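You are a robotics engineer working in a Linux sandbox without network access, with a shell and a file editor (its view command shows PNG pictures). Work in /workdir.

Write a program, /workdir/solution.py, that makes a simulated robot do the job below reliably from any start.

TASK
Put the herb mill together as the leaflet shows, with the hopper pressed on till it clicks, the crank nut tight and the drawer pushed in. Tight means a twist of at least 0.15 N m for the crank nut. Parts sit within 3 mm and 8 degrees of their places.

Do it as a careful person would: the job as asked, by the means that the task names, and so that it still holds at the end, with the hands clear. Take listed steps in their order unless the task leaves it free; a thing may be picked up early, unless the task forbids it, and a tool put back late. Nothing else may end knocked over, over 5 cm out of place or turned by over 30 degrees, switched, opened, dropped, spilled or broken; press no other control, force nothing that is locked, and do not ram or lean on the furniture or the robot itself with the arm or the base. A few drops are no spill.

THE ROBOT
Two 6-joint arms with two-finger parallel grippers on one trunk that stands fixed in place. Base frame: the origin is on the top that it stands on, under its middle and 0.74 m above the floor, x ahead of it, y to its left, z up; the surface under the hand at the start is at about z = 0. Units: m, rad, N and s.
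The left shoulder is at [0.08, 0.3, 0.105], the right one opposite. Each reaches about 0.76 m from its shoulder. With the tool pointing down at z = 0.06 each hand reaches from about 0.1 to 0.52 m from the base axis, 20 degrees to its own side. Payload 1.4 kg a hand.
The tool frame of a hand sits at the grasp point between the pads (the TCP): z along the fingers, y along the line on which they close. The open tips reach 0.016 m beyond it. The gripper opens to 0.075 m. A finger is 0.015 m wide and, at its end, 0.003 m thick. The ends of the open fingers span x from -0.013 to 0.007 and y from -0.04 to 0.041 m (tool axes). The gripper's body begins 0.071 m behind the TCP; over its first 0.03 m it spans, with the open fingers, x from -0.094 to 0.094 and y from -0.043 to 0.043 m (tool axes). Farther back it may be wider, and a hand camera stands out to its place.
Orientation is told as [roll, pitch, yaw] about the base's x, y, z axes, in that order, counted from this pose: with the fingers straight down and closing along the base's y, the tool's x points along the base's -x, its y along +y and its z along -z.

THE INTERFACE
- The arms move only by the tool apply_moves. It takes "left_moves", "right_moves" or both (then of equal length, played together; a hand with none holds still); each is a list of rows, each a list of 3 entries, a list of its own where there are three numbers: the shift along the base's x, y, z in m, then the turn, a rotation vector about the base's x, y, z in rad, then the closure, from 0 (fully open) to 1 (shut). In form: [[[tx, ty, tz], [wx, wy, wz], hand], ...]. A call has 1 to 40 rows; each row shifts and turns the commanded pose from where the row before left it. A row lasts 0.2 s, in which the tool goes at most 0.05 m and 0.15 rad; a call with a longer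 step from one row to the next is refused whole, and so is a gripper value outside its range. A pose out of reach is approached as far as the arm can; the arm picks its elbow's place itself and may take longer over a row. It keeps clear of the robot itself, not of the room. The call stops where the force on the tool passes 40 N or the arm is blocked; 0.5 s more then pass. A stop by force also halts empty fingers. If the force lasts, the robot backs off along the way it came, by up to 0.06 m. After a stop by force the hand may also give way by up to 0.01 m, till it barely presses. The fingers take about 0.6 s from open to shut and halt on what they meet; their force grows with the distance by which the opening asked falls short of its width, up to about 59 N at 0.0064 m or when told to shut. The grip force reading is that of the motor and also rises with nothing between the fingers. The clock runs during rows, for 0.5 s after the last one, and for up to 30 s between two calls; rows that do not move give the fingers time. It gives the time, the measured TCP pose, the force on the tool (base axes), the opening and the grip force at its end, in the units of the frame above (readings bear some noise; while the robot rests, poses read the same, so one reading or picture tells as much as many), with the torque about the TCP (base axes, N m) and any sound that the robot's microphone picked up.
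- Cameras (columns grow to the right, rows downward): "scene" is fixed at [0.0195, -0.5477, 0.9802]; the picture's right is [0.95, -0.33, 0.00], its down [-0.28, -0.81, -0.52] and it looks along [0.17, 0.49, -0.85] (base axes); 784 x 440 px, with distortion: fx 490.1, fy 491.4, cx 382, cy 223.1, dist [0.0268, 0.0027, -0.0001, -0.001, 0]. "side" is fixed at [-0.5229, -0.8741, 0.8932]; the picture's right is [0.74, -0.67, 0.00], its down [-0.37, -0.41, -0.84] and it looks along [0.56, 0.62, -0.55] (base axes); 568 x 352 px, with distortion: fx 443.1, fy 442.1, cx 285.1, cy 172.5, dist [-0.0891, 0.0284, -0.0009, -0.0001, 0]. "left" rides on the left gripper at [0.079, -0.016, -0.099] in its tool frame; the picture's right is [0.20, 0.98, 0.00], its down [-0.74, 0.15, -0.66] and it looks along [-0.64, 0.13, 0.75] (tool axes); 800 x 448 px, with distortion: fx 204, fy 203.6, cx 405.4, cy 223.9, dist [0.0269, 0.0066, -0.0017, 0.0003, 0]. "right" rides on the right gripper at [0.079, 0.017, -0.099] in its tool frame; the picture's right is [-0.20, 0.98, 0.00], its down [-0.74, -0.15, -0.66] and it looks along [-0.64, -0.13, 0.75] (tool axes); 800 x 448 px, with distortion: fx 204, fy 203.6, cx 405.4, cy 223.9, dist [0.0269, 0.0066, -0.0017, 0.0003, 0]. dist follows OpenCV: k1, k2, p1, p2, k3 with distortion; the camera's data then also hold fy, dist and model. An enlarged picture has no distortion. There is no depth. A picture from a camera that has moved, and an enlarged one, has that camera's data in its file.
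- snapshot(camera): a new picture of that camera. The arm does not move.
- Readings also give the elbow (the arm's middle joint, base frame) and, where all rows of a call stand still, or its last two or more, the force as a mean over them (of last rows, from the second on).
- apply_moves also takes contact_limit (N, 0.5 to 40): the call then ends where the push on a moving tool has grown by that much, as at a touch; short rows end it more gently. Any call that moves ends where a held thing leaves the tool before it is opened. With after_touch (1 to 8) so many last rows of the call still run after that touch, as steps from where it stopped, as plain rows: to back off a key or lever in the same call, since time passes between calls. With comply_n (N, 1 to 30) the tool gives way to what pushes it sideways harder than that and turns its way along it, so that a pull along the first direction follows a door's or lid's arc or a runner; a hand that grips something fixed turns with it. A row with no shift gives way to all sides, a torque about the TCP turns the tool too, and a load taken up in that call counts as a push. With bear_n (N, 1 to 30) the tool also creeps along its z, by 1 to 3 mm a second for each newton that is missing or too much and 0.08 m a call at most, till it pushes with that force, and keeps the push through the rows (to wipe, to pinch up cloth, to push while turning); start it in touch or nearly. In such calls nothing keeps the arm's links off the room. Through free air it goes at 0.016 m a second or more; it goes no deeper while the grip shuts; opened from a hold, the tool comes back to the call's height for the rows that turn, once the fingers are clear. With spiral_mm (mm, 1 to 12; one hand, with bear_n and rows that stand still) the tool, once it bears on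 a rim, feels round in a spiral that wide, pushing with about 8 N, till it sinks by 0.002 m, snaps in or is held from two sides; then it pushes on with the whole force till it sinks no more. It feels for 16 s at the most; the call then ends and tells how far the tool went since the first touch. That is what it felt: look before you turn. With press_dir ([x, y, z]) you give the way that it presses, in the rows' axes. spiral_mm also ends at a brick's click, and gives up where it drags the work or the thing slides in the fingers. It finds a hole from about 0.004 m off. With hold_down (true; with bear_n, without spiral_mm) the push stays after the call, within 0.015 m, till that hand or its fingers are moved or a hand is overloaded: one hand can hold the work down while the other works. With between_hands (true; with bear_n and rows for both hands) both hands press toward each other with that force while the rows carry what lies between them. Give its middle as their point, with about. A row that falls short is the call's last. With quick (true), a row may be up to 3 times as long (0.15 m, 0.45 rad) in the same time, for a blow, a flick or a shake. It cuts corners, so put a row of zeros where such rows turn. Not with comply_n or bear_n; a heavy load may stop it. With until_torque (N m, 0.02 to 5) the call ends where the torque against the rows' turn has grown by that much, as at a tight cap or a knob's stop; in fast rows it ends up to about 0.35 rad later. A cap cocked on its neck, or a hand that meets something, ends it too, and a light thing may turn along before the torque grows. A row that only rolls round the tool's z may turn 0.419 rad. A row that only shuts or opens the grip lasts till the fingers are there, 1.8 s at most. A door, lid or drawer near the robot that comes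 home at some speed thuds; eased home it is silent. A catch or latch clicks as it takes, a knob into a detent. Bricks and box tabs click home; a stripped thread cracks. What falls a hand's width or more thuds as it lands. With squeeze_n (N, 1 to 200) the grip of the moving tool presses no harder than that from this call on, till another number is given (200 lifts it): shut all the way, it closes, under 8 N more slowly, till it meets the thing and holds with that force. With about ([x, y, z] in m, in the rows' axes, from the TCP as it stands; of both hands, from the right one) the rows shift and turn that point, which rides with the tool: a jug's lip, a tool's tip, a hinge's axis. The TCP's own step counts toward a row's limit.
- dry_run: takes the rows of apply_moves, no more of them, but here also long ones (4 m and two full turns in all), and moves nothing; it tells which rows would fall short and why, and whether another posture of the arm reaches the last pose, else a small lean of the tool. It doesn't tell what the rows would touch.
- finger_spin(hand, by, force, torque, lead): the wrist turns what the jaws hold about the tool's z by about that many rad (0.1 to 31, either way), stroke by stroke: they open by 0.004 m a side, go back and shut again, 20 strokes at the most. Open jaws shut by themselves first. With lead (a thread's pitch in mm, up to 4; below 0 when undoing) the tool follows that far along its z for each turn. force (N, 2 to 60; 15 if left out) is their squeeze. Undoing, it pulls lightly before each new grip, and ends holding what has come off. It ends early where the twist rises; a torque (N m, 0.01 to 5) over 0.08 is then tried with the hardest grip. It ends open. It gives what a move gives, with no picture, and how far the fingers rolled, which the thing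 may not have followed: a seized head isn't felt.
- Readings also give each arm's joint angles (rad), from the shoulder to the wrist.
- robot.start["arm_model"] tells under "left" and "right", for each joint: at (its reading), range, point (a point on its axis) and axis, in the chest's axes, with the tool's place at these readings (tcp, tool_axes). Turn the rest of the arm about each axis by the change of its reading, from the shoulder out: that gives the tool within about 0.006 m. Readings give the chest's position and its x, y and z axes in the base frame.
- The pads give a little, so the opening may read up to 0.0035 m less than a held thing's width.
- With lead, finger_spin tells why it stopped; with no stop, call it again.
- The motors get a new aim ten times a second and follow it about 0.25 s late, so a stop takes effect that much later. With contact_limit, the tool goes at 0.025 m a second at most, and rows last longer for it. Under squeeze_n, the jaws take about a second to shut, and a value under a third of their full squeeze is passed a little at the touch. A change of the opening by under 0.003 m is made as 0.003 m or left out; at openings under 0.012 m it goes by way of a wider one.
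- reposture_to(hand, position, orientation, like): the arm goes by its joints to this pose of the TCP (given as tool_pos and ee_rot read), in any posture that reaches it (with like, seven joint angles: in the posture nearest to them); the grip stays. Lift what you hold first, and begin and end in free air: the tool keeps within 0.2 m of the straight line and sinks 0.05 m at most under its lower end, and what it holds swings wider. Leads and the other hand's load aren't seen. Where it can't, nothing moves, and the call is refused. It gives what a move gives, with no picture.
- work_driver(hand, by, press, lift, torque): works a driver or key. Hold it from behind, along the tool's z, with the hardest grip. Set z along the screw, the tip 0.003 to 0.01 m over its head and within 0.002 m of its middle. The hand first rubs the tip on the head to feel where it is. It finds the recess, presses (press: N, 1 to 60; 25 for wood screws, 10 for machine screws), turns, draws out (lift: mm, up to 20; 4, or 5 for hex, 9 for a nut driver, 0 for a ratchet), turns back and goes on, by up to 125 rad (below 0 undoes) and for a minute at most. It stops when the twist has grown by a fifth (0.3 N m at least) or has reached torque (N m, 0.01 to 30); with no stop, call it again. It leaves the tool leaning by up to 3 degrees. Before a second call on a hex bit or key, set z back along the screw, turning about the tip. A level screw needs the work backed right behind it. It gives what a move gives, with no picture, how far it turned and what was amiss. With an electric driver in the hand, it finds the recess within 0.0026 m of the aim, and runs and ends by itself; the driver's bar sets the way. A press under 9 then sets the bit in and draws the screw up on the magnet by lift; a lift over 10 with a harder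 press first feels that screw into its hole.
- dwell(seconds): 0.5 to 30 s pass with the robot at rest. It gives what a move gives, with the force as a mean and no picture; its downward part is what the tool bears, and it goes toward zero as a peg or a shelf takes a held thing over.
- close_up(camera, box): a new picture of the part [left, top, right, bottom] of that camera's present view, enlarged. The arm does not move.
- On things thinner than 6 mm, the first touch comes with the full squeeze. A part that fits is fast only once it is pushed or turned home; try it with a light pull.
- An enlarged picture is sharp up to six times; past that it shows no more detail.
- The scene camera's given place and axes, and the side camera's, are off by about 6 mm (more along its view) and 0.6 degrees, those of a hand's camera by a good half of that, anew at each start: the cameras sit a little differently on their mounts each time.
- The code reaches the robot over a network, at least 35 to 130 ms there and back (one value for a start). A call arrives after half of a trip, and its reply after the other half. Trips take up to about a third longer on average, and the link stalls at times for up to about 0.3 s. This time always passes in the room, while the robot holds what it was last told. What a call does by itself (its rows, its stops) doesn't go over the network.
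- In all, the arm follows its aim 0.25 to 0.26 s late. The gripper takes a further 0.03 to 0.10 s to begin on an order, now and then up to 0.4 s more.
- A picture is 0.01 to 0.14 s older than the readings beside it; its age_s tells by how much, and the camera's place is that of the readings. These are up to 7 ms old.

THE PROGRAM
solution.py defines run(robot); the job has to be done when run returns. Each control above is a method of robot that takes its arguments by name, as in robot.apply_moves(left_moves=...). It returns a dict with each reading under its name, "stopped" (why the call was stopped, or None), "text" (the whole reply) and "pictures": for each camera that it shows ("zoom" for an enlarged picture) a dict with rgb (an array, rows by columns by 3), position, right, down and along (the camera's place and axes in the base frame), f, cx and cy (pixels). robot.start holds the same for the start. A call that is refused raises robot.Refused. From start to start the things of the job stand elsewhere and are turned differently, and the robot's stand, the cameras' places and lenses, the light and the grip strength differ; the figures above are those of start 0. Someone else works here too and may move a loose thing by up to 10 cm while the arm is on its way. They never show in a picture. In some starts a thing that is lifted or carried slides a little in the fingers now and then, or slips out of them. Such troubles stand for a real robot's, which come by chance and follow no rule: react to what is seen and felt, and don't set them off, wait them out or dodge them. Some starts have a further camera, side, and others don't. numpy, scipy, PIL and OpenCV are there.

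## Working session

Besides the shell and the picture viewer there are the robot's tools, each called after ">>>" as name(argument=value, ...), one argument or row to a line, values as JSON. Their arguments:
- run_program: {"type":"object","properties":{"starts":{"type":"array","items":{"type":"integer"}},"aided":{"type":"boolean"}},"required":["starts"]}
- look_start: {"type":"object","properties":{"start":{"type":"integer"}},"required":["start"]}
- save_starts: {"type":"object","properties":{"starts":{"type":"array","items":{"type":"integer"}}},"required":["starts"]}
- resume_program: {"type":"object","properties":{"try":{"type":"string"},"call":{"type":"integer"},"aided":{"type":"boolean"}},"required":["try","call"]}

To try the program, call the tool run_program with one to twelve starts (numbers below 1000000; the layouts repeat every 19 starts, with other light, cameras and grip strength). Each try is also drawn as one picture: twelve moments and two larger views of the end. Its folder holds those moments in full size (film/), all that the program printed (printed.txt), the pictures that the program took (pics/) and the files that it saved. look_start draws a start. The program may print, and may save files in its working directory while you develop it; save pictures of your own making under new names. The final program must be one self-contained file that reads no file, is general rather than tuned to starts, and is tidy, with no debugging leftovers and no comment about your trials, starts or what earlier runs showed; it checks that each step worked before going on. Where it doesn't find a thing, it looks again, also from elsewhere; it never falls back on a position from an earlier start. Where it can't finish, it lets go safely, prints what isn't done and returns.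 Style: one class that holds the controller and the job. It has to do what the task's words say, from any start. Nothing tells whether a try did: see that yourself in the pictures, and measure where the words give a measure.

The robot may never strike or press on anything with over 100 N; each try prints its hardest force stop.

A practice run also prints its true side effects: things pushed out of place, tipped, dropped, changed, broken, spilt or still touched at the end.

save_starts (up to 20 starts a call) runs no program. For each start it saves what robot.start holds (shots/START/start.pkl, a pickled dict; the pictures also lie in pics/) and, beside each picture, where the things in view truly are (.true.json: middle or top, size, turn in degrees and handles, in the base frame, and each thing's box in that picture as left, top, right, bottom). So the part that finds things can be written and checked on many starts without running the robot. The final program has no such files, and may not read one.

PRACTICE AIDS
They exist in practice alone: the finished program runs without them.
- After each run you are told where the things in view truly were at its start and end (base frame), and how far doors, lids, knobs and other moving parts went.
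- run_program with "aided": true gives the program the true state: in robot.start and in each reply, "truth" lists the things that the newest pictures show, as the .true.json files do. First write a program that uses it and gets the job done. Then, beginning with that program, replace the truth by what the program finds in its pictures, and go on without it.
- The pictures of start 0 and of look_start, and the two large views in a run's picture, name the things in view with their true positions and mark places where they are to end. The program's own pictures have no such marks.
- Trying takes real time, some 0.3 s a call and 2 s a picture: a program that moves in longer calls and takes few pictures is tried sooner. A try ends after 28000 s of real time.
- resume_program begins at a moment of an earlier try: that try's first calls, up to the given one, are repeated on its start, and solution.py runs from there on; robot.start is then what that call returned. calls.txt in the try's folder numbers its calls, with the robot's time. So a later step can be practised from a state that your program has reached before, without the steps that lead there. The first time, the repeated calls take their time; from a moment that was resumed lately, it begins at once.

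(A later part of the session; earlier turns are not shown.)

>>> run_program(
  starts=[157,158,159,160,161,162,163,164,165,166,167,168],
  aided=false,
)

```text
start 157: the program ran to its end; ended at 1192 s after 774 calls; force stops 0; side effects: none; picture: runs/055_start157/film.png
truly, at the start (base frame, m): mill base middle [0.307, 0.004, 0.035], turned 94.0 degrees; ring burr middle [0.503, 0.291, 0.02], turned -15.0 degrees; burr spindle middle [0.376, 0.155, 0.064], turned -49.0 degrees; bearing bush middle [0.535, -0.29, 0.01], turned 85.0 degrees; hopper lid middle [0.359, -0.237, 0.019], turned 11.0 degrees; mill crank middle [0.215, -0.291, 0.025], turned -25.0 degrees; mill drawer middle [0.303, 0.323, 0.027], turned -157.0 degrees; mill hopper middle [0.562, 0.38, 0.036], turned 91.0 degrees; crank nut middle [0.194, -0.19, 0.015], turned -97.0 degrees; parts board middle [0.375, 0.285, 0.009], turned -94.0 degrees; parts board middle [0.332, -0.293, 0.004], turned -94.0 degrees; leaflet middle [0.614, -0.023, 0.133], turned -94.0 degrees
truly, at the end (base frame, m): mill base middle [0.307, 0.005, 0.035], turned 94.0 degrees; ring burr middle [0.294, 0.004, 0.07], turned -87.0 degrees; burr spindle middle [0.294, 0.004, 0.107], turned -180.0 degrees; bearing bush middle [0.294, 0.004, 0.106], turned -10.0 degrees; hopper lid middle [0.294, 0.004, 0.123], turned 52.0 degrees; mill crank middle [0.29, 0.043, 0.153], turned 95.0 degrees; mill drawer middle [0.315, 0.006, 0.031], turned 94.0 degrees; mill hopper middle [0.295, 0.004, 0.088], turned 40.0 degrees; crank nut middle [0.294, 0.005, 0.155], turned 73.0 degrees; parts board middle [0.332, -0.293, 0.004], turned -94.0 degrees; parts board middle [0.375, 0.285, 0.009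], turned -94.0 degrees
Trying to fit the bush: the bush isn't well in the hand.
The mill is put together.

start 158: the program ran to its end; ended at 1102 s after 802 calls; force stops 0; side effects: none; picture: runs/055_start158/film.png
truly, at the start (base frame, m): mill base middle [0.342, -0.013, 0.035], turned -114.0 degrees; ring burr middle [0.354, 0.164, 0.02], turned 64.0 degrees; burr spindle middle [0.417, 0.419, 0.064], turned 78.0 degrees; bearing bush middle [0.286, -0.3, 0.018], turned -165.0 degrees; hopper lid middle [0.42, -0.194, 0.019], turned 41.0 degrees; mill crank middle [0.407, -0.386, 0.025], turned -85.0 degrees; mill drawer middle [0.202, 0.226, 0.027], turned -20.0 degrees; mill hopper middle [0.511, 0.383, 0.036], turned -164.0 degrees; crank nut middle [0.479, -0.384, 0.015], turned -102.0 degrees; parts board middle [0.361, -0.305, 0.004], turned -87.0 degrees; parts board middle [0.336, 0.275, 0.009], turned -88.0 degrees; leaflet middle [0.61, -0.003, 0.133], turned -87.0 degrees
truly, at the end (base frame, m): mill base middle [0.342, -0.013, 0.035], turned -114.0 degrees; ring burr middle [0.354, -0.017, 0.07], turned 66.0 degrees; burr spindle middle [0.353, -0.018, 0.107], turned -119.0 degrees; bearing bush middle [0.353, -0.018, 0.106], turned -130.0 degrees; hopper lid middle [0.354, -0.018, 0.123], turned 67.0 degrees; mill crank middle [0.338, -0.054, 0.152], turned -114.0 degrees; mill drawer middle [0.335, -0.01, 0.031], turned -114.0 degrees; mill hopper middle [0.353, -0.018, 0.088], turned 144.0 degrees; crank nut middle [0.353, -0.019, 0.155], turned 87.0 degrees; parts board middle [0.336, 0.275, 0.009], turned -88.0 degrees; parts board middle [0.361, -0.305, 0.004], turned -87.0 degrees
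Trying to fit the lid: the lid won't go in.
The mill is put together.

start 159: the program ran to its end; ended at 1191 s after 762 calls; force stops 0; side effects: none; picture: runs/055_start159/film.png
truly, at the start (base frame, m): mill base middle [0.341, -0.026, 0.035], turned 52.0 degrees; ring burr middle [0.425, 0.23, 0.02], turned 111.0 degrees; burr spindle middle [0.208, 0.227, 0.064], turned -129.0 degrees; bearing bush middle [0.173, -0.336, 0.018], turned 60.0 degrees; hopper lid middle [0.497, -0.423, 0.017], turned -31.0 degrees; mill crank middle [0.298, -0.46, 0.027], turned -79.0 degrees; mill drawer middle [0.253, 0.372, 0.027], turned 162.0 degrees; mill hopper middle [0.448, 0.349, 0.038], turned -173.0 degrees; crank nut middle [0.369, -0.234, 0.015], turned 34.0 degrees; parts board middle [0.358, 0.262, 0.009], turned -93.0 degrees; parts board middle [0.327, -0.318, 0.004], turned -93.0 degrees; washing tub middle [0.296, -0.785, 0.03], turned -90.0 degrees; tea towel middle [0.279, -0.804, 0.028], its own corners [[0.287, -0.705, 0.009], [0.387, -0.748, 0.005], [0.343, -0.804, 0.035], [0.163, -0.796, 0.005]], 17% lying open; leaflet middle [0.604, -0.042, 0.133], turned -93.0 degrees
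truly, at the end (base frame, m): mill base middle [0.341, -0.026, 0.035], turned 52.0 degrees; ring burr middle [0.331, -0.019, 0.07], turned 53.0 degrees; burr spindle middle [0.332, -0.018, 0.106], turned -132.0 degrees; bearing bush middle [0.332, -0.019, 0.106], turned -132.0 degrees; hopper lid middle [0.331, -0.019, 0.123], turned 49.0 degrees; mill crank middle [0.354, 0.013, 0.153], turned 54.0 degrees; mill drawer middle [0.348, -0.031, 0.031], turned 52.0 degrees; mill hopper middle [0.332, -0.019, 0.088], turned 139.0 degrees; crank nut middle [0.332, -0.018, 0.155], turned 72.0 degrees; parts board middle [0.327, -0.318, 0.004], turned -93.0 degrees; parts board middle [0.358, 0.262, 0.009], turned -93.0 degrees
The mill is put together.

start 160: the program ran to its end; ended at 1141 s after 710 calls; force stops 0; side effects: none; picture: runs/055_start160/film.png
truly, at the start (base frame, m): mill base middle [0.319, 0.085, 0.035], turned 127.0 degrees; ring burr middle [0.2, 0.302, 0.02], turned 7.0 degrees; burr spindle middle [0.469, -0.035, 0.056], turned 99.0 degrees; bearing bush middle [0.209, -0.306, 0.018], turned -117.0 degrees; hopper lid middle [0.248, -0.134, 0.019], turned -179.0 degrees; mill crank middle [0.256, -0.365, 0.025], turned 24.0 degrees; mill drawer middle [0.202, 0.458, 0.027], turned -44.0 degrees; mill hopper middle [0.418, 0.411, 0.038], turned 178.0 degrees; crank nut middle [0.364, -0.304, 0.015], turned 162.0 degrees; parts board middle [0.346, 0.358, 0.009], turned -90.0 degrees; parts board middle [0.346, -0.222, 0.004], turned -90.0 degrees; leaflet middle [0.607, 0.068, 0.133], turned -90.0 degrees; washing tub middle [0.296, -0.685, 0.03], turned -90.0 degrees; tea towel middle [0.279, -0.704, 0.028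], its own corners [[0.287, -0.605, 0.009], [0.387, -0.648, 0.005], [0.343, -0.704, 0.035], [0.163, -0.696, 0.005]], 17% lying open
truly, at the end (base frame, m): mill base middle [0.318, 0.085, 0.035], turned 127.0 degrees; ring burr middle [0.309, 0.077, 0.07], turned 128.0 degrees; burr spindle middle [0.309, 0.078, 0.106], turned -148.0 degrees; bearing bush middle [0.309, 0.078, 0.106], turned -112.0 degrees; hopper lid middle [0.309, 0.078, 0.123], turned -156.0 degrees; mill crank middle [0.286, 0.109, 0.153], turned 126.0 degrees; mill drawer middle [0.325, 0.091, 0.031], turned 127.0 degrees; mill hopper middle [0.309, 0.078, 0.088], turned 113.0 degrees; crank nut middle [0.309, 0.078, 0.155], turned -166.0 degrees; parts board middle [0.346, 0.358, 0.009], turned -90.0 degrees; parts board middle [0.346, -0.222, 0.004], turned -90.0 degrees
The mill is put together.

start 161: the program ran to its end; ended at 1117 s after 732 calls; force stops 0; side effects: none; picture: runs/055_start161/film.png
truly, at the start (base frame, m): mill base middle [0.362, 0.161, 0.035], turned 159.0 degrees; ring burr middle [0.386, 0.352, 0.02], turned -49.0 degrees; burr spindle middle [0.221, 0.257, 0.056], turned -163.0 degrees; bearing bush middle [0.206, 0.114, 0.01], turned -115.0 degrees; hopper lid middle [0.475, -0.232, 0.019], turned -14.0 degrees; mill crank middle [0.202, -0.184, 0.025], turned 169.0 degrees; mill drawer middle [0.211, 0.385, 0.027], turned -19.0 degrees; mill hopper middle [0.29, 0.565, 0.038], turned 151.0 degrees; crank nut middle [0.193, -0.077, 0.015], turned 53.0 degrees; parts board middle [0.377, 0.46, 0.009], turned -92.0 degrees; parts board middle [0.356, -0.119, 0.004], turned -92.0 degrees; leaflet middle [0.628, 0.161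, 0.133], turned -92.0 degrees; washing tub middle [0.296, -0.585, 0.03], turned -90.0 degrees; tea towel middle [0.279, -0.604, 0.028], its own corners [[0.287, -0.505, 0.009], [0.387, -0.548, 0.005], [0.343, -0.604, 0.035], [0.163, -0.596, 0.005]], 17% lying open
truly, at the end (base frame, m): mill base middle [0.362, 0.161, 0.035], turned 159.0 degrees; ring burr middle [0.357, 0.151, 0.07], turned -22.0 degrees; burr spindle middle [0.357, 0.151, 0.107], turned 153.0 degrees; bearing bush middle [0.358, 0.151, 0.106], turned -68.0 degrees; hopper lid middle [0.358, 0.151, 0.123], turned 22.0 degrees; mill crank middle [0.322, 0.166, 0.153], turned 159.0 degrees; mill drawer middle [0.366, 0.169, 0.031], turned 159.0 degrees; mill hopper middle [0.358, 0.15, 0.088], turned 67.0 degrees; crank nut middle [0.357, 0.152, 0.155], turned 15.0 degrees; parts board middle [0.377, 0.46, 0.009], turned -92.0 degrees; parts board middle [0.356, -0.119, 0.004], turned -92.0 degrees; washing tub middle [0.296, -0.585, 0.03], turned -90.0 degrees; tea towel middle [0.279, -0.604, 0.028], its own corners [[0.287, -0.505, 0.009], [0.387, -0.548, 0.005], [0.343, -0.604, 0.035], [0.163, -0.596, 0.005]], 17% lying open; leaflet middle [0.628, 0.161, 0.133], turned -92.0 degrees
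Trying to fit the lid: the lid isn't where it was.
The mill is put together.

start 162: the program ran to its end; ended at 1237 s after 790 calls; force stops 0; side effects: none; picture: runs/055_start162/film.png
truly, at the start (base frame, m): mill base middle [0.31, -0.113, 0.035], turned -165.0 degrees; ring burr middle [0.345, 0.063, 0.02], turned -71.0 degrees; burr spindle middle [0.616, 0.122, 0.01], turned 127.0 degrees; bearing bush middle [0.4, -0.526, 0.018], turned -90.0 degrees; hopper lid middle [0.433, -0.289, 0.019], turned 138.0 degrees; mill crank middle [0.239, -0.392, 0.025], turned 12.0 degrees; mill drawer middle [0.244, 0.265, 0.027], turned -54.0 degrees; mill hopper middle [0.525, 0.264, 0.038], turned -168.0 degrees; crank nut middle [0.325, -0.278, 0.015], turned -38.0 degrees; parts board middle [0.376, 0.162, 0.009], turned -91.0 degrees; parts board middle [0.364, -0.418, 0.004], turned -91.0 degrees; leaflet middle [0.631, -0.133, 0.133], turned -91.0 degrees
truly, at the end (base frame, m): mill base middle [0.31, -0.113, 0.035], turned -165.0 degrees; ring burr middle [0.313, -0.124, 0.07], turned -165.0 degrees; burr spindle middle [0.313, -0.125, 0.106], turned 104.0 degrees; bearing bush middle [0.313, -0.125, 0.106], turned -36.0 degrees; hopper lid middle [0.314, -0.125, 0.123], turned 167.0 degrees; mill crank middle [0.276, -0.136, 0.153], turned -164.0 degrees; mill hopper middle [0.313, -0.125, 0.088], turned 144.0 degrees; crank nut middle [0.313, -0.125, 0.155], turned 115.0 degrees; parts board middle [0.364, -0.418, 0.004], turned -91.0 degrees; parts board middle [0.376, 0.162, 0.009], turned -91.0 degrees; leaflet middle [0.631, -0.133, 0.133], turned -91.0 degrees
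Trying to tighten the nut: the fingers missed the nut.
The mill is put together.

start 163: the program ran to its end; ended at 996 s after 680 calls; force stops 0; side effects: none; picture: runs/055_start163/film.png
truly, at the start (base frame, m): mill base middle [0.386, 0.041, 0.035], turned -91.0 degrees; ring burr middle [0.213, 0.197, 0.02], turned 139.0 degrees; burr spindle middle [0.232, -0.019, 0.056], turned -165.0 degrees; bearing bush middle [0.414, -0.167, 0.018], turned -22.0 degrees; hopper lid middle [0.206, -0.222, 0.019], turned -84.0 degrees; mill crank middle [0.496, -0.392, 0.025], turned -28.0 degrees; mill drawer middle [0.258, 0.372, 0.027], turned 81.0 degrees; mill hopper middle [0.381, 0.198, 0.038], turned 48.0 degrees; crank nut middle [0.486, -0.259, 0.015], turned 34.0 degrees; parts board middle [0.355, 0.321, 0.009], turned -89.0 degrees; parts board middle [0.364, -0.26, 0.004], turned -89.0 degrees; leaflet middle [0.621, 0.035, 0.133], turned -89.0 degrees; washing tub middle [0.296, -0.685, 0.03], turned -90.0 degrees; tea towel middle [0.279, -0.704, 0.028], its own corners [[0.287, -0.605, 0.009], [0.387, -0.648, 0.005], [0.343, -0.704, 0.035], [0.163, -0.696, 0.005]], 17% lying open
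truly, at the end (base frame, m): mill base middle [0.386, 0.041, 0.035], turned -91.0 degrees; ring burr middle [0.398, 0.04, 0.07], turned 90.0 degrees; burr spindle middle [0.398, 0.04, 0.107], turned 82.0 degrees; hopper lid middle [0.398, 0.041, 0.123], turned -26.0 degrees; mill crank middle [0.393, 0.002, 0.153], turned -97.0 degrees; mill drawer middle [0.378, 0.04, 0.031], turned -91.0 degrees; mill hopper middle [0.398, 0.041, 0.088], turned 29.0 degrees; crank nut middle [0.397, 0.04, 0.155], turned -133.0 degrees; parts board middle [0.355, 0.321, 0.009], turned -89.0 degrees; parts board middle [0.364, -0.26, 0.004], turned -89.0 degrees
The mill is put together.

start 164: the program ran to its end; ended at 1133 s after 783 calls; force stops 0; side effects: none; picture: runs/055_start164/film.png
truly, at the start (base frame, m): mill base middle [0.34, 0.043, 0.035], turned -18.0 degrees; ring burr middle [0.358, 0.212, 0.02], turned -16.0 degrees; burr spindle middle [0.251, 0.429, 0.064], turned 47.0 degrees; bearing bush middle [0.353, -0.055, 0.01], turned 127.0 degrees; hopper lid middle [0.428, -0.21, 0.019], turned 137.0 degrees; mill crank middle [0.2, -0.187, 0.025], turned 109.0 degrees; mill drawer middle [0.507, 0.49, 0.027], turned 67.0 degrees; mill hopper middle [0.505, 0.361, 0.038], turned -171.0 degrees; crank nut middle [0.219, -0.277, 0.015], turned -83.0 degrees; parts board middle [0.346, -0.238, 0.004], turned -92.0 degrees; parts board middle [0.371, 0.342, 0.009], turned -92.0 degrees; leaflet middle [0.62, 0.041, 0.133], turned -92.0 degrees; washing tub middle [0.296, -0.685, 0.03], turned -90.0 degrees; tea towel middle [0.279, -0.704, 0.028], its own corners [[0.287, -0.605, 0.009], [0.387, -0.648, 0.005], [0.343, -0.704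, 0.035], [0.163, -0.696, 0.005]], 17% lying open
truly, at the end (base frame, m): mill base middle [0.34, 0.043, 0.035], turned -18.0 degrees; ring burr middle [0.343, 0.055, 0.07], turned -17.0 degrees; burr spindle middle [0.344, 0.055, 0.107], turned 159.0 degrees; bearing bush middle [0.343, 0.055, 0.106], turned 4.0 degrees; hopper lid middle [0.343, 0.055, 0.123], turned 163.0 degrees; mill crank middle [0.38, 0.044, 0.153], turned -18.0 degrees; mill drawer middle [0.338, 0.035, 0.031], turned -18.0 degrees; mill hopper middle [0.344, 0.055, 0.088], turned 139.0 degrees; crank nut middle [0.344, 0.055, 0.155], turned 119.0 degrees; parts board middle [0.371, 0.342, 0.009], turned -92.0 degrees; parts board middle [0.346, -0.238, 0.004], turned -92.0 degrees
The mill is put together.

start 165: the program ran to its end; ended at 1191 s after 799 calls; force stops 0; side effects: none; picture: runs/055_start165/film.png
truly, at the start (base frame, m): mill base middle [0.373, 0.257, 0.035], turned -88.0 degrees; ring burr middle [0.263, 0.638, 0.02], turned 75.0 degrees; burr spindle middle [0.259, 0.378, 0.056], turned -27.0 degrees; bearing bush middle [0.169, 0.117, 0.018], turned 51.0 degrees; hopper lid middle [0.366, 0.065, 0.019], turned 9.0 degrees; mill crank middle [0.414, -0.043, 0.025], turned -138.0 degrees; mill drawer middle [0.162, 0.652, 0.027], turned -164.0 degrees; mill hopper middle [0.461, 0.594, 0.038], turned 174.0 degrees; crank nut middle [0.193, -0.083, 0.015], turned -14.0 degrees; leaflet middle [0.578, 0.281, 0.133], turned -91.0 degrees; washing tub middle [0.296, -0.485, 0.03], turned -90.0 degrees; tea towel middle [0.279, -0.504, 0.028], its own corners [[0.287, -0.405, 0.009], [0.387, -0.448, 0.005], [0.343, -0.504, 0.035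], [0.163, -0.496, 0.005]], 17% lying open; parts board middle [0.32, 0.574, 0.009], turned -91.0 degrees; parts board middle [0.314, -0.006, 0.004], turned -91.0 degrees
truly, at the end (base frame, m): mill base middle [0.373, 0.257, 0.035], turned -88.0 degrees; ring burr middle [0.385, 0.257, 0.07], turned 92.0 degrees; burr spindle middle [0.385, 0.257, 0.107], turned 92.0 degrees; hopper lid middle [0.386, 0.258, 0.123], turned 33.0 degrees; mill crank middle [0.388, 0.219, 0.152], turned -87.0 degrees; mill drawer middle [0.365, 0.258, 0.031], turned -88.0 degrees; mill hopper middle [0.385, 0.258, 0.088], turned 138.0 degrees; crank nut middle [0.386, 0.257, 0.155], turned 72.0 degrees; tea towel middle [0.279, -0.504, 0.028], its own corners [[0.287, -0.405, 0.009], [0.387, -0.448, 0.005], [0.343, -0.504, 0.035], [0.163, -0.496, 0.005]], 17% lying open; washing tub middle [0.296, -0.485, 0.03], turned -90.0 degrees; parts board middle [0.314, -0.006, 0.004], turned -91.0 degrees; leaflet middle [0.578, 0.281, 0.133], turned -91.0 degrees
The mill is put together.

start 166: the program ran to its end; ended at 1323 s after 896 calls; force stops 0; side effects: none; picture: runs/055_start166/film.png
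truly, at the start (base frame, m): mill base middle [0.355, 0.085, 0.035], turned 61.0 degrees; ring burr middle [0.386, 0.301, 0.02], turned 145.0 degrees; burr spindle middle [0.588, 0.33, 0.01], turned -52.0 degrees; bearing bush middle [0.393, -0.289, 0.018], turned -111.0 degrees; hopper lid middle [0.385, -0.379, 0.017], turned 6.0 degrees; mill crank middle [0.182, -0.271, 0.025], turned -52.0 degrees; mill drawer middle [0.196, 0.175, 0.023], turned 5.0 degrees; mill hopper middle [0.398, 0.399, 0.038], turned -174.0 degrees; crank nut middle [0.298, -0.054, 0.007], turned -107.0 degrees; parts board middle [0.346, 0.358, 0.009], turned -90.0 degrees; parts board middle [0.346, -0.222, 0.004], turned -90.0 degrees; leaflet middle [0.607, 0.068, 0.133], turned -90.0 degrees; washing tub middle [0.296, -0.685, 0.03], turned -90.0 degrees; tea towel middle [0.279, -0.704, 0.028], its own corners [[0.287, -0.605, 0.009], [0.387, -0.648, 0.005], [0.343, -0.704, 0.035], [0.163, -0.696, 0.005]], 17% lying open
truly, at the end (base frame, m): mill base middle [0.355, 0.085, 0.035], turned 61.0 degrees; ring burr middle [0.345, 0.092, 0.07], turned 62.0 degrees; burr spindle middle [0.345, 0.091, 0.106], turned 58.0 degrees; bearing bush middle [0.345, 0.091, 0.106], turned -90.0 degrees; hopper lid middle [0.345, 0.091, 0.123], turned 91.0 degrees; mill crank middle [0.364, 0.125, 0.153], turned 60.0 degrees; mill drawer middle [0.363, 0.082, 0.031], turned 61.0 degrees; mill hopper middle [0.345, 0.091, 0.088], turned 134.0 degrees; crank nut middle [0.345, 0.091, 0.155], turned -138.0 degrees; parts board middle [0.346, -0.222, 0.004], turned -90.0 degrees; parts board middle [0.346, 0.358, 0.009], turned -90.0 degrees
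Trying to fit the ring: the left arm was stopped in row 7 (left hand): the held thing left the tool; the commanded pose is now the measured one.
Trying to fit the ring: the left arm was stopped in row 7 (left hand): the held thing left the tool; the commanded pose is now the measured one.
The mill is put together.

start 167: the program ran to its end; ended at 1034 s after 719 calls; force stops 0; side effects: none; picture: runs/055_start167/film.png
truly, at the start (base frame, m): mill base middle [0.328, 0.051, 0.035], turned 146.0 degrees; ring burr middle [0.203, 0.197, 0.018], turned 82.0 degrees; burr spindle middle [0.408, 0.228, 0.064], turned 95.0 degrees; bearing bush middle [0.191, -0.102, 0.018], turned 22.0 degrees; hopper lid middle [0.352, -0.135, 0.019], turned -87.0 degrees; mill crank middle [0.317, -0.275, 0.025], turned -84.0 degrees; mill drawer middle [0.186, 0.414, 0.027], turned 120.0 degrees; mill hopper middle [0.362, 0.435, 0.038], turned -96.0 degrees; crank nut middle [0.37, -0.289, 0.015], turned 58.0 degrees; parts board middle [0.346, 0.358, 0.009], turned -90.0 degrees; parts board middle [0.346, -0.222, 0.004], turned -90.0 degrees; leaflet middle [0.607, 0.068, 0.133], turned -90.0 degrees; washing tub middle [0.296, -0.685, 0.03], turned -90.0 degrees; tea towel middle [0.279, -0.704, 0.028], its own corners [[0.287, -0.605, 0.009], [0.387, -0.648, 0.005], [0.343, -0.704, 0.035], [0.163, -0.696, 0.005]], 17% lying open
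truly, at the end (base frame, m): mill base middle [0.328, 0.051, 0.035], turned 146.0 degrees; ring burr middle [0.321, 0.041, 0.07], turned 146.0 degrees; burr spindle middle [0.321, 0.041, 0.106], turned -27.0 degrees; bearing bush middle [0.321, 0.041, 0.106], turned 20.0 degrees; hopper lid middle [0.321, 0.041, 0.123], turned -82.0 degrees; mill crank middle [0.286, 0.057, 0.153], turned 155.0 degrees; mill drawer middle [0.333, 0.057, 0.031], turned 146.0 degrees; mill hopper middle [0.321, 0.041, 0.088], turned -162.0 degrees; crank nut middle [0.32, 0.041, 0.155], turned -48.0 degrees; parts board middle [0.346, 0.358, 0.009], turned -90.0 degrees; parts board middle [0.346, -0.222, 0.004], turned -90.0 degrees; leaflet middle [0.607, 0.068, 0.133], turned -90.0 degrees
The mill is put together.

start 168: the program ran to its end; ended at 1129 s after 744 calls; force stops 0; side effects: none; picture: runs/055_start168/film.png
truly, at the start (base frame, m): mill base middle [0.382, 0.106, 0.035], turned 74.0 degrees; ring burr middle [0.231, 0.238, 0.02], turned 67.0 degrees; burr spindle middle [0.455, 0.34, 0.064], turned -174.0 degrees; bearing bush middle [0.444, -0.216, 0.018], turned -111.0 degrees; hopper lid middle [0.216, -0.296, 0.019], turned 109.0 degrees; mill crank middle [0.396, -0.341, 0.025], turned 144.0 degrees; mill drawer middle [0.184, 0.401, 0.027], turned -86.0 degrees; mill hopper middle [0.41, 0.488, 0.038], turned -31.0 degrees; crank nut middle [0.469, -0.261, 0.015], turned -63.0 degrees; parts board middle [0.347, -0.21, 0.004], turned -89.0 degrees; parts board middle [0.341, 0.37, 0.009], turned -89.0 degrees; washing tub middle [0.296, -0.685, 0.03], turned -90.0 degrees; leaflet middle [0.605, 0.083, 0.133], turned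 -89.0 degrees; tea towel middle [0.279, -0.704, 0.028], its own corners [[0.287, -0.605, 0.009], [0.387, -0.648, 0.005], [0.343, -0.704, 0.035], [0.163, -0.696, 0.005]], 17% lying open
truly, at the end (base frame, m): mill base middle [0.378, 0.107, 0.035], turned 26.0 degrees; ring burr middle [0.372, 0.118, 0.07], turned 26.0 degrees; burr spindle middle [0.373, 0.118, 0.107], turned -67.0 degrees; bearing bush middle [0.373, 0.118, 0.106], turned -86.0 degrees; hopper lid middle [0.373, 0.118, 0.123], turned 104.0 degrees; mill crank middle [0.408, 0.135, 0.152], turned 26.0 degrees; mill drawer middle [0.381, 0.099, 0.031], turned 26.0 degrees; mill hopper middle [0.372, 0.117, 0.088], turned -84.0 degrees; crank nut middle [0.374, 0.118, 0.155], turned -29.0 degrees; parts board middle [0.341, 0.37, 0.009], turned -89.0 degrees; parts board middle [0.347, -0.21, 0.004], turned -89.0 degrees
The mill is put together.
```

```bash
cd /workdir; wc -l runs/055_start167/calls.txt; tail -130 runs/055_start167/calls.txt | cut -c1-110 | awk '{printf "%s | ", $0} NR%2==0 {print ""}' | tail -70; ls runs/055_start167/pics | tail -30 | tr '\n' ' '; ls runs/055_start162/pics | tail -30 | tr '\n' ' '
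```

```text
719 runs/055_start167/calls.txt
590 826.2 s apply_moves | 591 835.0 s apply_moves | 
592 836.1 s apply_moves | 593 840.7 s apply_moves | 
594 840.8 s close_up | 595 842.2 s apply_moves | 
596 852.6 s apply_moves | 597 853.7 s apply_moves | 
598 858.3 s apply_moves | 599 858.4 s close_up | 
600 859.6 s apply_moves | 601 862.7 s apply_moves | 
602 863.9 s apply_moves | 603 864.6 s reposture_to | 
604 866.7 s apply_moves | 605 866.8 s close_up | 
606 867.8 s apply_moves | 607 869.0 s apply_moves | 
608 870.2 s apply_moves | 609 871.4 s apply_moves | 
610 872.2 s reposture_to | 611 873.1 s apply_moves | 
612 874.3 s apply_moves | 613 875.1 s reposture_to | 
614 877.2 s apply_moves | 615 881.4 s apply_moves | 
616 881.5 s close_up | 617 882.6 s close_up | 
618 885.2 s apply_moves | 619 892.7 s apply_moves | 
620 894.1 s apply_moves | 621 898.7 s apply_moves | 
622 898.7 s close_up | 623 899.8 s close_up | 
624 902.2 s apply_moves | 625 909.8 s apply_moves | 
626 911.4 s apply_moves | 627 916.0 s apply_moves | 
628 916.0 s close_up | 629 917.2 s close_up | 
630 919.5 s apply_moves | 631 920.6 s apply_moves | 
632 921.8 s apply_moves | 633 923.0 s apply_moves | 
634 923.0 s close_up | 635 926.4 s apply_moves | 
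636 927.6 s apply_moves | 637 931.4 s apply_moves | 
638 931.4 s close_up | 639 932.8 s apply_moves | 
640 932.9 s close_up | 641 934.1 s apply_moves | 
642 934.2 s close_up | 643 935.2 s apply_moves | 
644 936.2 s apply_moves | 645 937.2 s apply_moves | 
646 938.1 s apply_moves | 647 939.3 s apply_moves | 
648 941.2 s apply_moves | 649 941.3 s close_up | 
650 947.0 s apply_moves | 651 954.4 s apply_moves | 
652 954.5 s close_up | 653 960.2 s apply_moves | 
654 960.2 s close_up | 655 960.4 s close_up | 
656 960.6 s close_up | 657 960.7 s close_up | 
658 962.0 s apply_moves | 659 962.0 s close_up | 
660 962.2 s close_up | 661 963.2 s apply_moves | 
662 963.5 s close_up | 663 963.6 s close_up | 
664 964.7 s apply_moves | 665 964.8 s close_up | 
666 964.9 s close_up | 667 966.2 s apply_moves | 
668 966.2 s close_up | 669 966.4 s close_up | 
670 967.6 s apply_moves | 671 967.7 s close_up | 
672 967.9 s close_up | 673 969.9 s apply_moves | 
674 970.0 s close_up | 675 970.2 s close_up | 
676 971.4 s apply_moves | 677 973.6 s apply_moves | 
678 973.6 s close_up | 679 973.8 s close_up | 
680 975.1 s apply_moves | 681 978.0 s apply_moves | 
682 978.1 s close_up | 683 979.5 s apply_moves | 
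684 979.6 s close_up | 685 980.8 s apply_moves | 
686 980.9 s close_up | 687 981.9 s apply_moves | 
688 984.7 s apply_moves | 689 986.0 s apply_moves | 
690 986.1 s close_up | 691 988.4 s apply_moves | 
692 990.8 s apply_moves | 693 990.8 s close_up | 
694 993.7 s apply_moves | 695 993.8 s close_up | 
696 996.7 s apply_moves | 697 997.7 s apply_moves | 
698 1001.5 s apply_moves | 699 1001.5 s close_up | 
700 1003.6 s apply_moves | 701 1003.7 s close_up | 
702 1004.9 s apply_moves | 703 1005.0 s close_up | 
704 1006.2 s apply_moves | 705 1007.4 s apply_moves | 
706 1008.3 s apply_moves | 707 1010.5 s apply_moves | 
708 1011.5 s apply_moves | 709 1012.4 s apply_moves | 
710 1013.4 s apply_moves | 711 1014.5 s apply_moves | 
712 1015.6 s apply_moves | 713 1018.0 s apply_moves | 
714 1020.4 s apply_moves | 715 1020.5 s close_up | 
716 1025.2 s apply_moves | 717 1025.3 s close_up | 
718 1030.7 s apply_moves | 719 1034.3 s apply_moves | 
726_zoom.json 726_zoom.png 727_zoom.json 727_zoom.png 730_zoom.json 730_zoom.png 731_zoom.json 731_zoom.png 734_zoom.json 734_zoom.png 736_zoom.json 736_zoom.png 738_zoom.json 738_zoom.png 742_zoom.json 742_zoom.png 745_zoom.json 745_zoom.png 747_zoom.json 747_zoom.png 751_zoom.json 751_zoom.png 753_zoom.json 753_zoom.png 755_zoom.json 755_zoom.png 768_zoom.json 768_zoom.png 770_zoom.json 770_zoom.png 802_zoom.json 802_zoom.png 803_zoom.json 803_zoom.png 806_zoom.json 806_zoom.png 807_zoom.json 807_zoom.png 810_zoom.json 810_zoom.png 812_zoom.json 812_zoom.png 814_zoom.json 814_zoom.png 819_zoom.json 819_zoom.png 822_zoom.json 822_zoom.png 824_zoom.json 824_zoom.png 828_zoom.json 828_zoom.png 830_zoom.json 830_zoom.png 832_zoom.json 832_zoom.png 840_zoom.json 840_zoom.png 842_zoom.json 842_zoom.png 
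```

View /workdir/runs/055_start162/film.png

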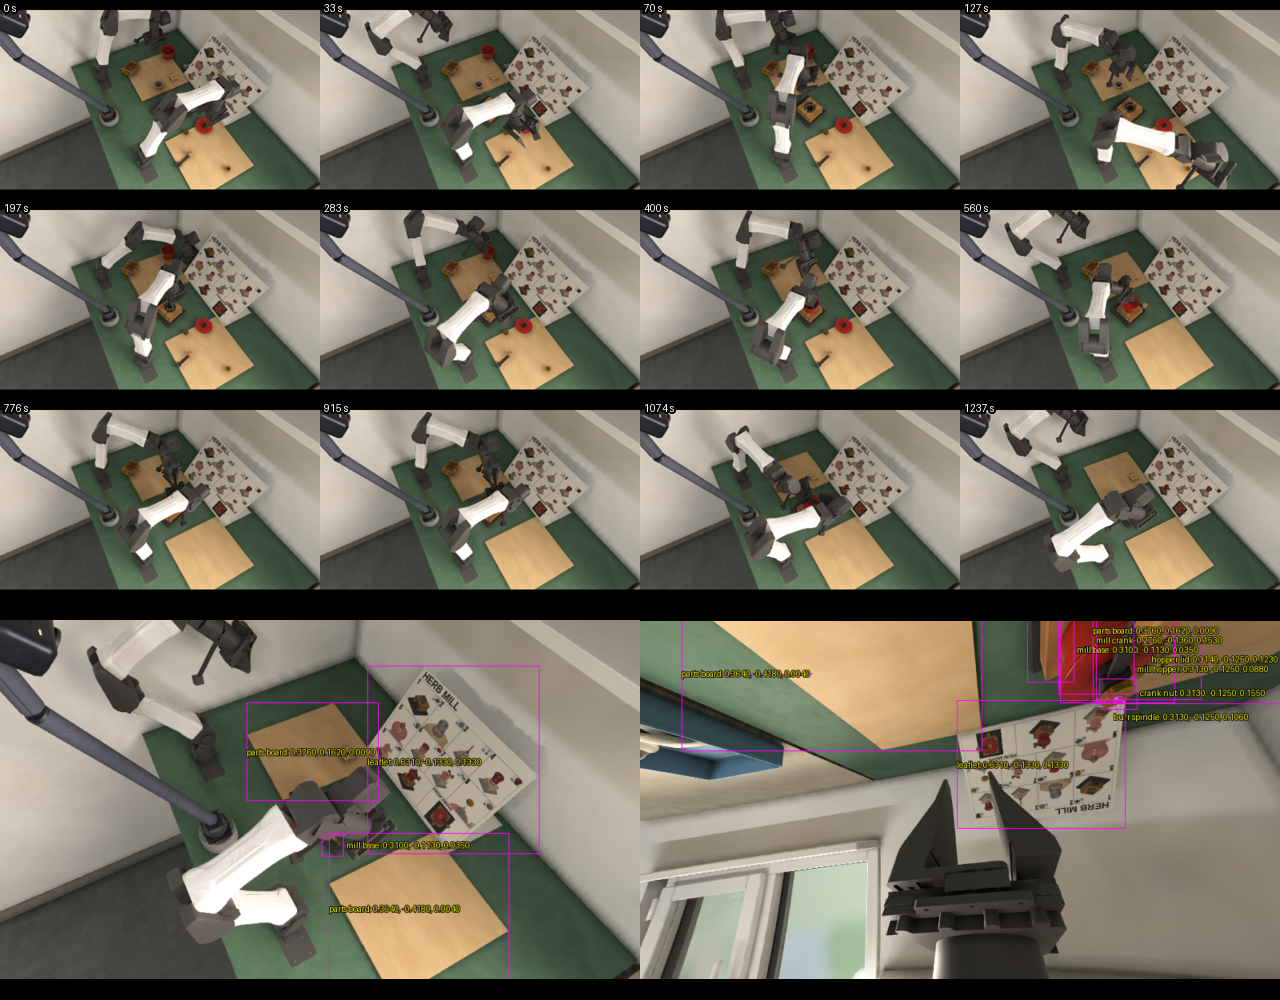

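```bash
cd /workdir; cat mont.py; python3 - <<'EOF'
import cv2,numpy as np
fs=['runs/055_start162/pics/%d_zoom.png'%k for k in (806,807,814,819,822,824,840,842)]
ims=[cv2.resize(cv2.imread(f),(480,269)) for f in fs]
cv2.imwrite('v/a.png',np.vstack([np.hstack(ims[:4]),np.hstack(ims[4:])]))
EOF
```

```text
import sys,cv2,numpy as np,glob,os
# usage: mont.py rundir cols width idx...   (idx: n-th picture after the start ones, or a glob in the run folder)
if os.path.exists('v/a.png'): os.remove('v/a.png')
d=sorted(glob.glob('runs/'+sys.argv[1]+'*'))[0]; cols=int(sys.argv[2]); w=int(sys.argv[3]); ims=[]
allp=sorted([f for f in glob.glob(f'{d}/pics/*.png') if not os.path.basename(f).startswith('000')],key=lambda f:int(os.path.basename(f).split('_')[0]))
for k in sys.argv[4:]:
    for f in ([allp[int(k)-1]] if k.isdigit() else sorted(glob.glob(f'{d}/{k}'))):
        im=cv2.imread(f); im=cv2.resize(im,(w,int(w*0.56)),interpolation=cv2.INTER_AREA); cv2.putText(im,k if k.isdigit() else os.path.basename(f)[:-4],(4,18),0,0.6,(0,255,255),2); ims.append(im)
while len(ims)%cols: ims.append(ims[0]*0)
cv2.imwrite('v/a.png',np.vstack([np.hstack(ims[i:i+cols]) for i in range(0,len(ims),cols)]))
```

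View /workdir/v/a.png

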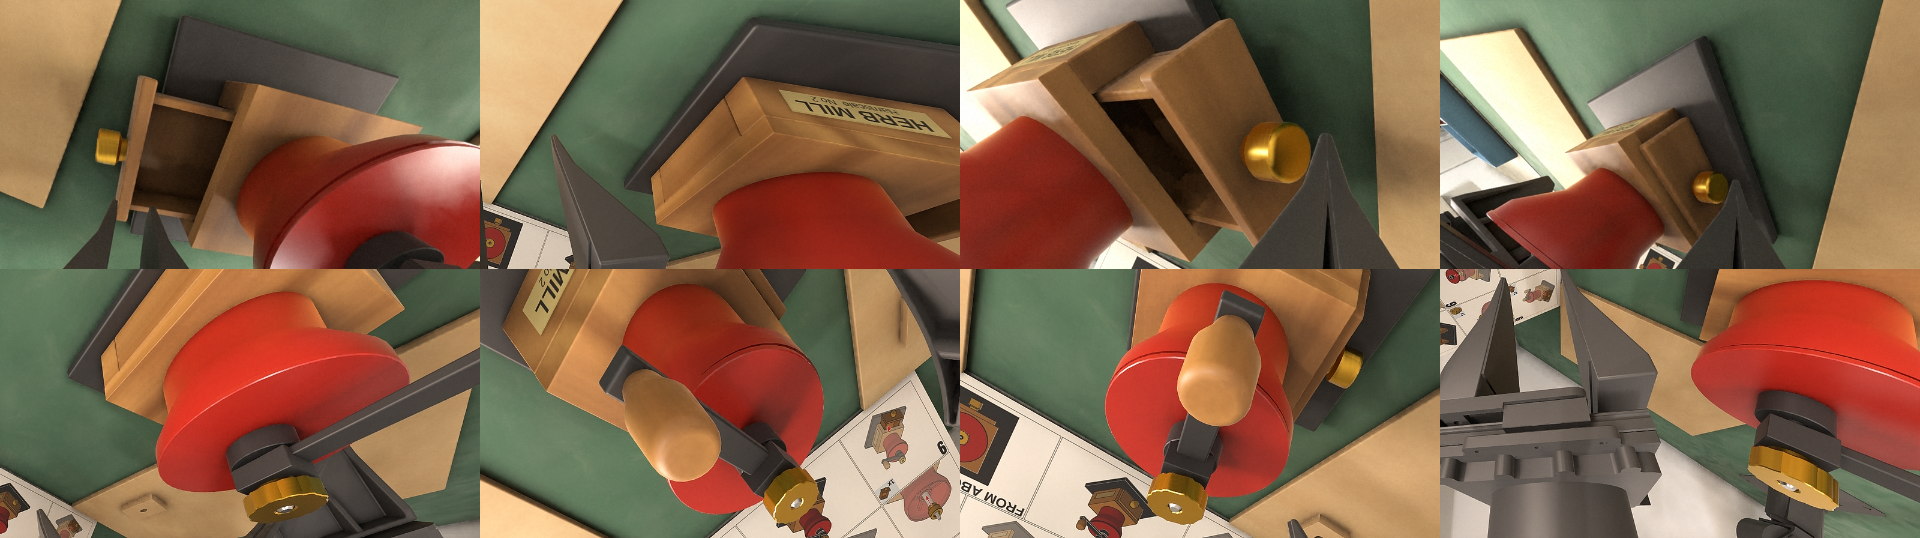

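```bash
cd /workdir; python3 - <<'EOF'
import cv2,numpy as np,glob,os
fs=sorted(glob.glob('runs/055_start167/pics/*_zoom.png'),key=lambda f:int(os.path.basename(f).split('_')[0]))
print([os.path.basename(f)[:3] for f in fs[-45:]])
fs=fs[-7:]
ims=[cv2.resize(cv2.imread(f),(480,269)) for f in fs]; ims.append(ims[0]*0)
cv2.imwrite('v/a.png',np.vstack([np.hstack(ims[:4]),np.hstack(ims[4:])]))
EOF
grep -n "def nut_shape" -A14 src/b_shapes.py; for r in 050 052 054; do for d in runs/${r}_start*; do echo -n "$d $(grep -c LEAN $d/log.txt) | "; done; echo; done; cat exp/lean.py
```

```text
['638', '643', '648', '655', '666', '667', '672', '673', '679', '680', '685', '689', '691', '693', '700', '703', '706', '707', '708', '709', '711', '712', '714', '715', '717', '718', '720', '721', '723', '724', '726', '727', '730', '731', '734', '736', '738', '742', '745', '747', '751', '753', '755', '768', '770']
245:def nut_shape():
246-    wall = [(.0032, 0), (.0085, 0), (.0085, .004), (.0132, .004), (.0132, .0133), (.0032, .0133), (.0032, 0)]
247-    return lathe(wall, [BRASS] * 5 + [ANY], .0007, (6,))
248-
249-
250-def drawer_shape():
251-    side, top, back, front, wall, step = .0352, .032, .0565, -.0308, .004, .002
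252-    edges = []
253-    for x, y, heights in ((side, back, (0, top)), (side - wall, back - wall, (wall, top))):
254-        edges += [[(-x, front, z), (-x, y, z), (x, y, z), (x, front, z)] for z in heights]
255-        edges += [[(corner, y, z) for z in heights] for corner in (x, -x)]
256-    knob = lathe([(.0067, .0387), (.0067, .0447), (.0102, .0447), (.0102, .0567), (0, .0567)], BRASS, step / 2)
257-    return joined(block([-side, front, 0], [wall - side, back, top], WOOD),
258-                  block([side - wall, front, 0], [side, back, top], WOOD),
259-                  block([-side, back - wall, 0], [side, back, top], WOOD),
runs/050_start121 3 | runs/050_start122 1 | runs/050_start123 1 | runs/050_start124 4 | runs/050_start125 3 | runs/050_start126 1 | runs/050_start127 3 | runs/050_start128 2 | runs/050_start129 2 | runs/050_start130 1 | runs/050_start131 1 | runs/050_start132 2 | 
runs/052_start133 4 | runs/052_start134 3 | runs/052_start135 2 | runs/052_start136 2 | runs/052_start137 6 | runs/052_start138 2 | runs/052_start139 1 | runs/052_start140 24 | runs/052_start141 2 | runs/052_start142 3 | runs/052_start143 7 | runs/052_start144 4 | 
runs/054_start145 2 | runs/054_start146 1 | runs/054_start147 2 | runs/054_start148 1 | runs/054_start149 1 | runs/054_start150 1 | runs/054_start151 1 | runs/054_start152 1 | runs/054_start153 2 | runs/054_start154 2 | runs/054_start155 2 | runs/054_start156 1 | 
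def shove(b, delta):
    picks = {side: b.pick_ratings(side, "nut", b.upright("nut"), NUT_GRIPS) for side in SIDES}
    side = max(SIDES, key=lambda side: picks[side][0].max())
    ratings, tools = picks[side]
    b.reach_to(side, "nut", inverse(b.pose("nut")) @ tools[ratings.argmax()], PARTS["nut"].width + OPENING)
    b.fingers(side, 0, LIGHT_SQUEEZE)
    b.look(side, "hopper")
    p0 = b.pose(side)
    b.settle(side, shift(delta) @ b.pose(side))
    b.log('SHOVE', delta * 1000, 'got', (b.pose(side) - p0)[:3, 3] * 1000, 'y axis', p0[:3, 1] * 10)
    b.let_go(side, "nut", "base")
    b.put("nut", b.pose("base") @ PARTS["nut"].seat, spread(.002, .002, .0005, .02, .02, .0001), "base")

def lean(b):
    b.loosen("nut", spread(.002, .002, .0005, .02, .02, .0001))
    b.survey("hopper", "nut", elevation=.6)
    b.log('TRUE', *[(n, b.robot.truth.get(NAME[n], {}).get('centre')) for n in ('hopper', 'nut', 'lid', 'spindle', 'ring', 'bush')])

def run(robot):
    b = Dev(robot, sorted(glob.glob(f'/workdir/runs/052_start{START}/ck_set_upright_*.pkl'), key=lambda f: int(f.split('_')[-1][:-4]))[0])
    for name in ("hopper", "lid"):
        b.put(name, b.pose("base") @ PARTS[name].seat, spread(.0005, .0005, .0003, .005, .005, .001), "base")
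    way = b.pose("base")[:3, X]
    b.log('WAY', way * 10)
    lean(b)
    for amount in (-.0055, .003, -.0055, .003, -.007, .003, -.004, -.007):
        shove(b, amount * way)
        lean(b)
    b.clear_hands()
    b.finish()
```

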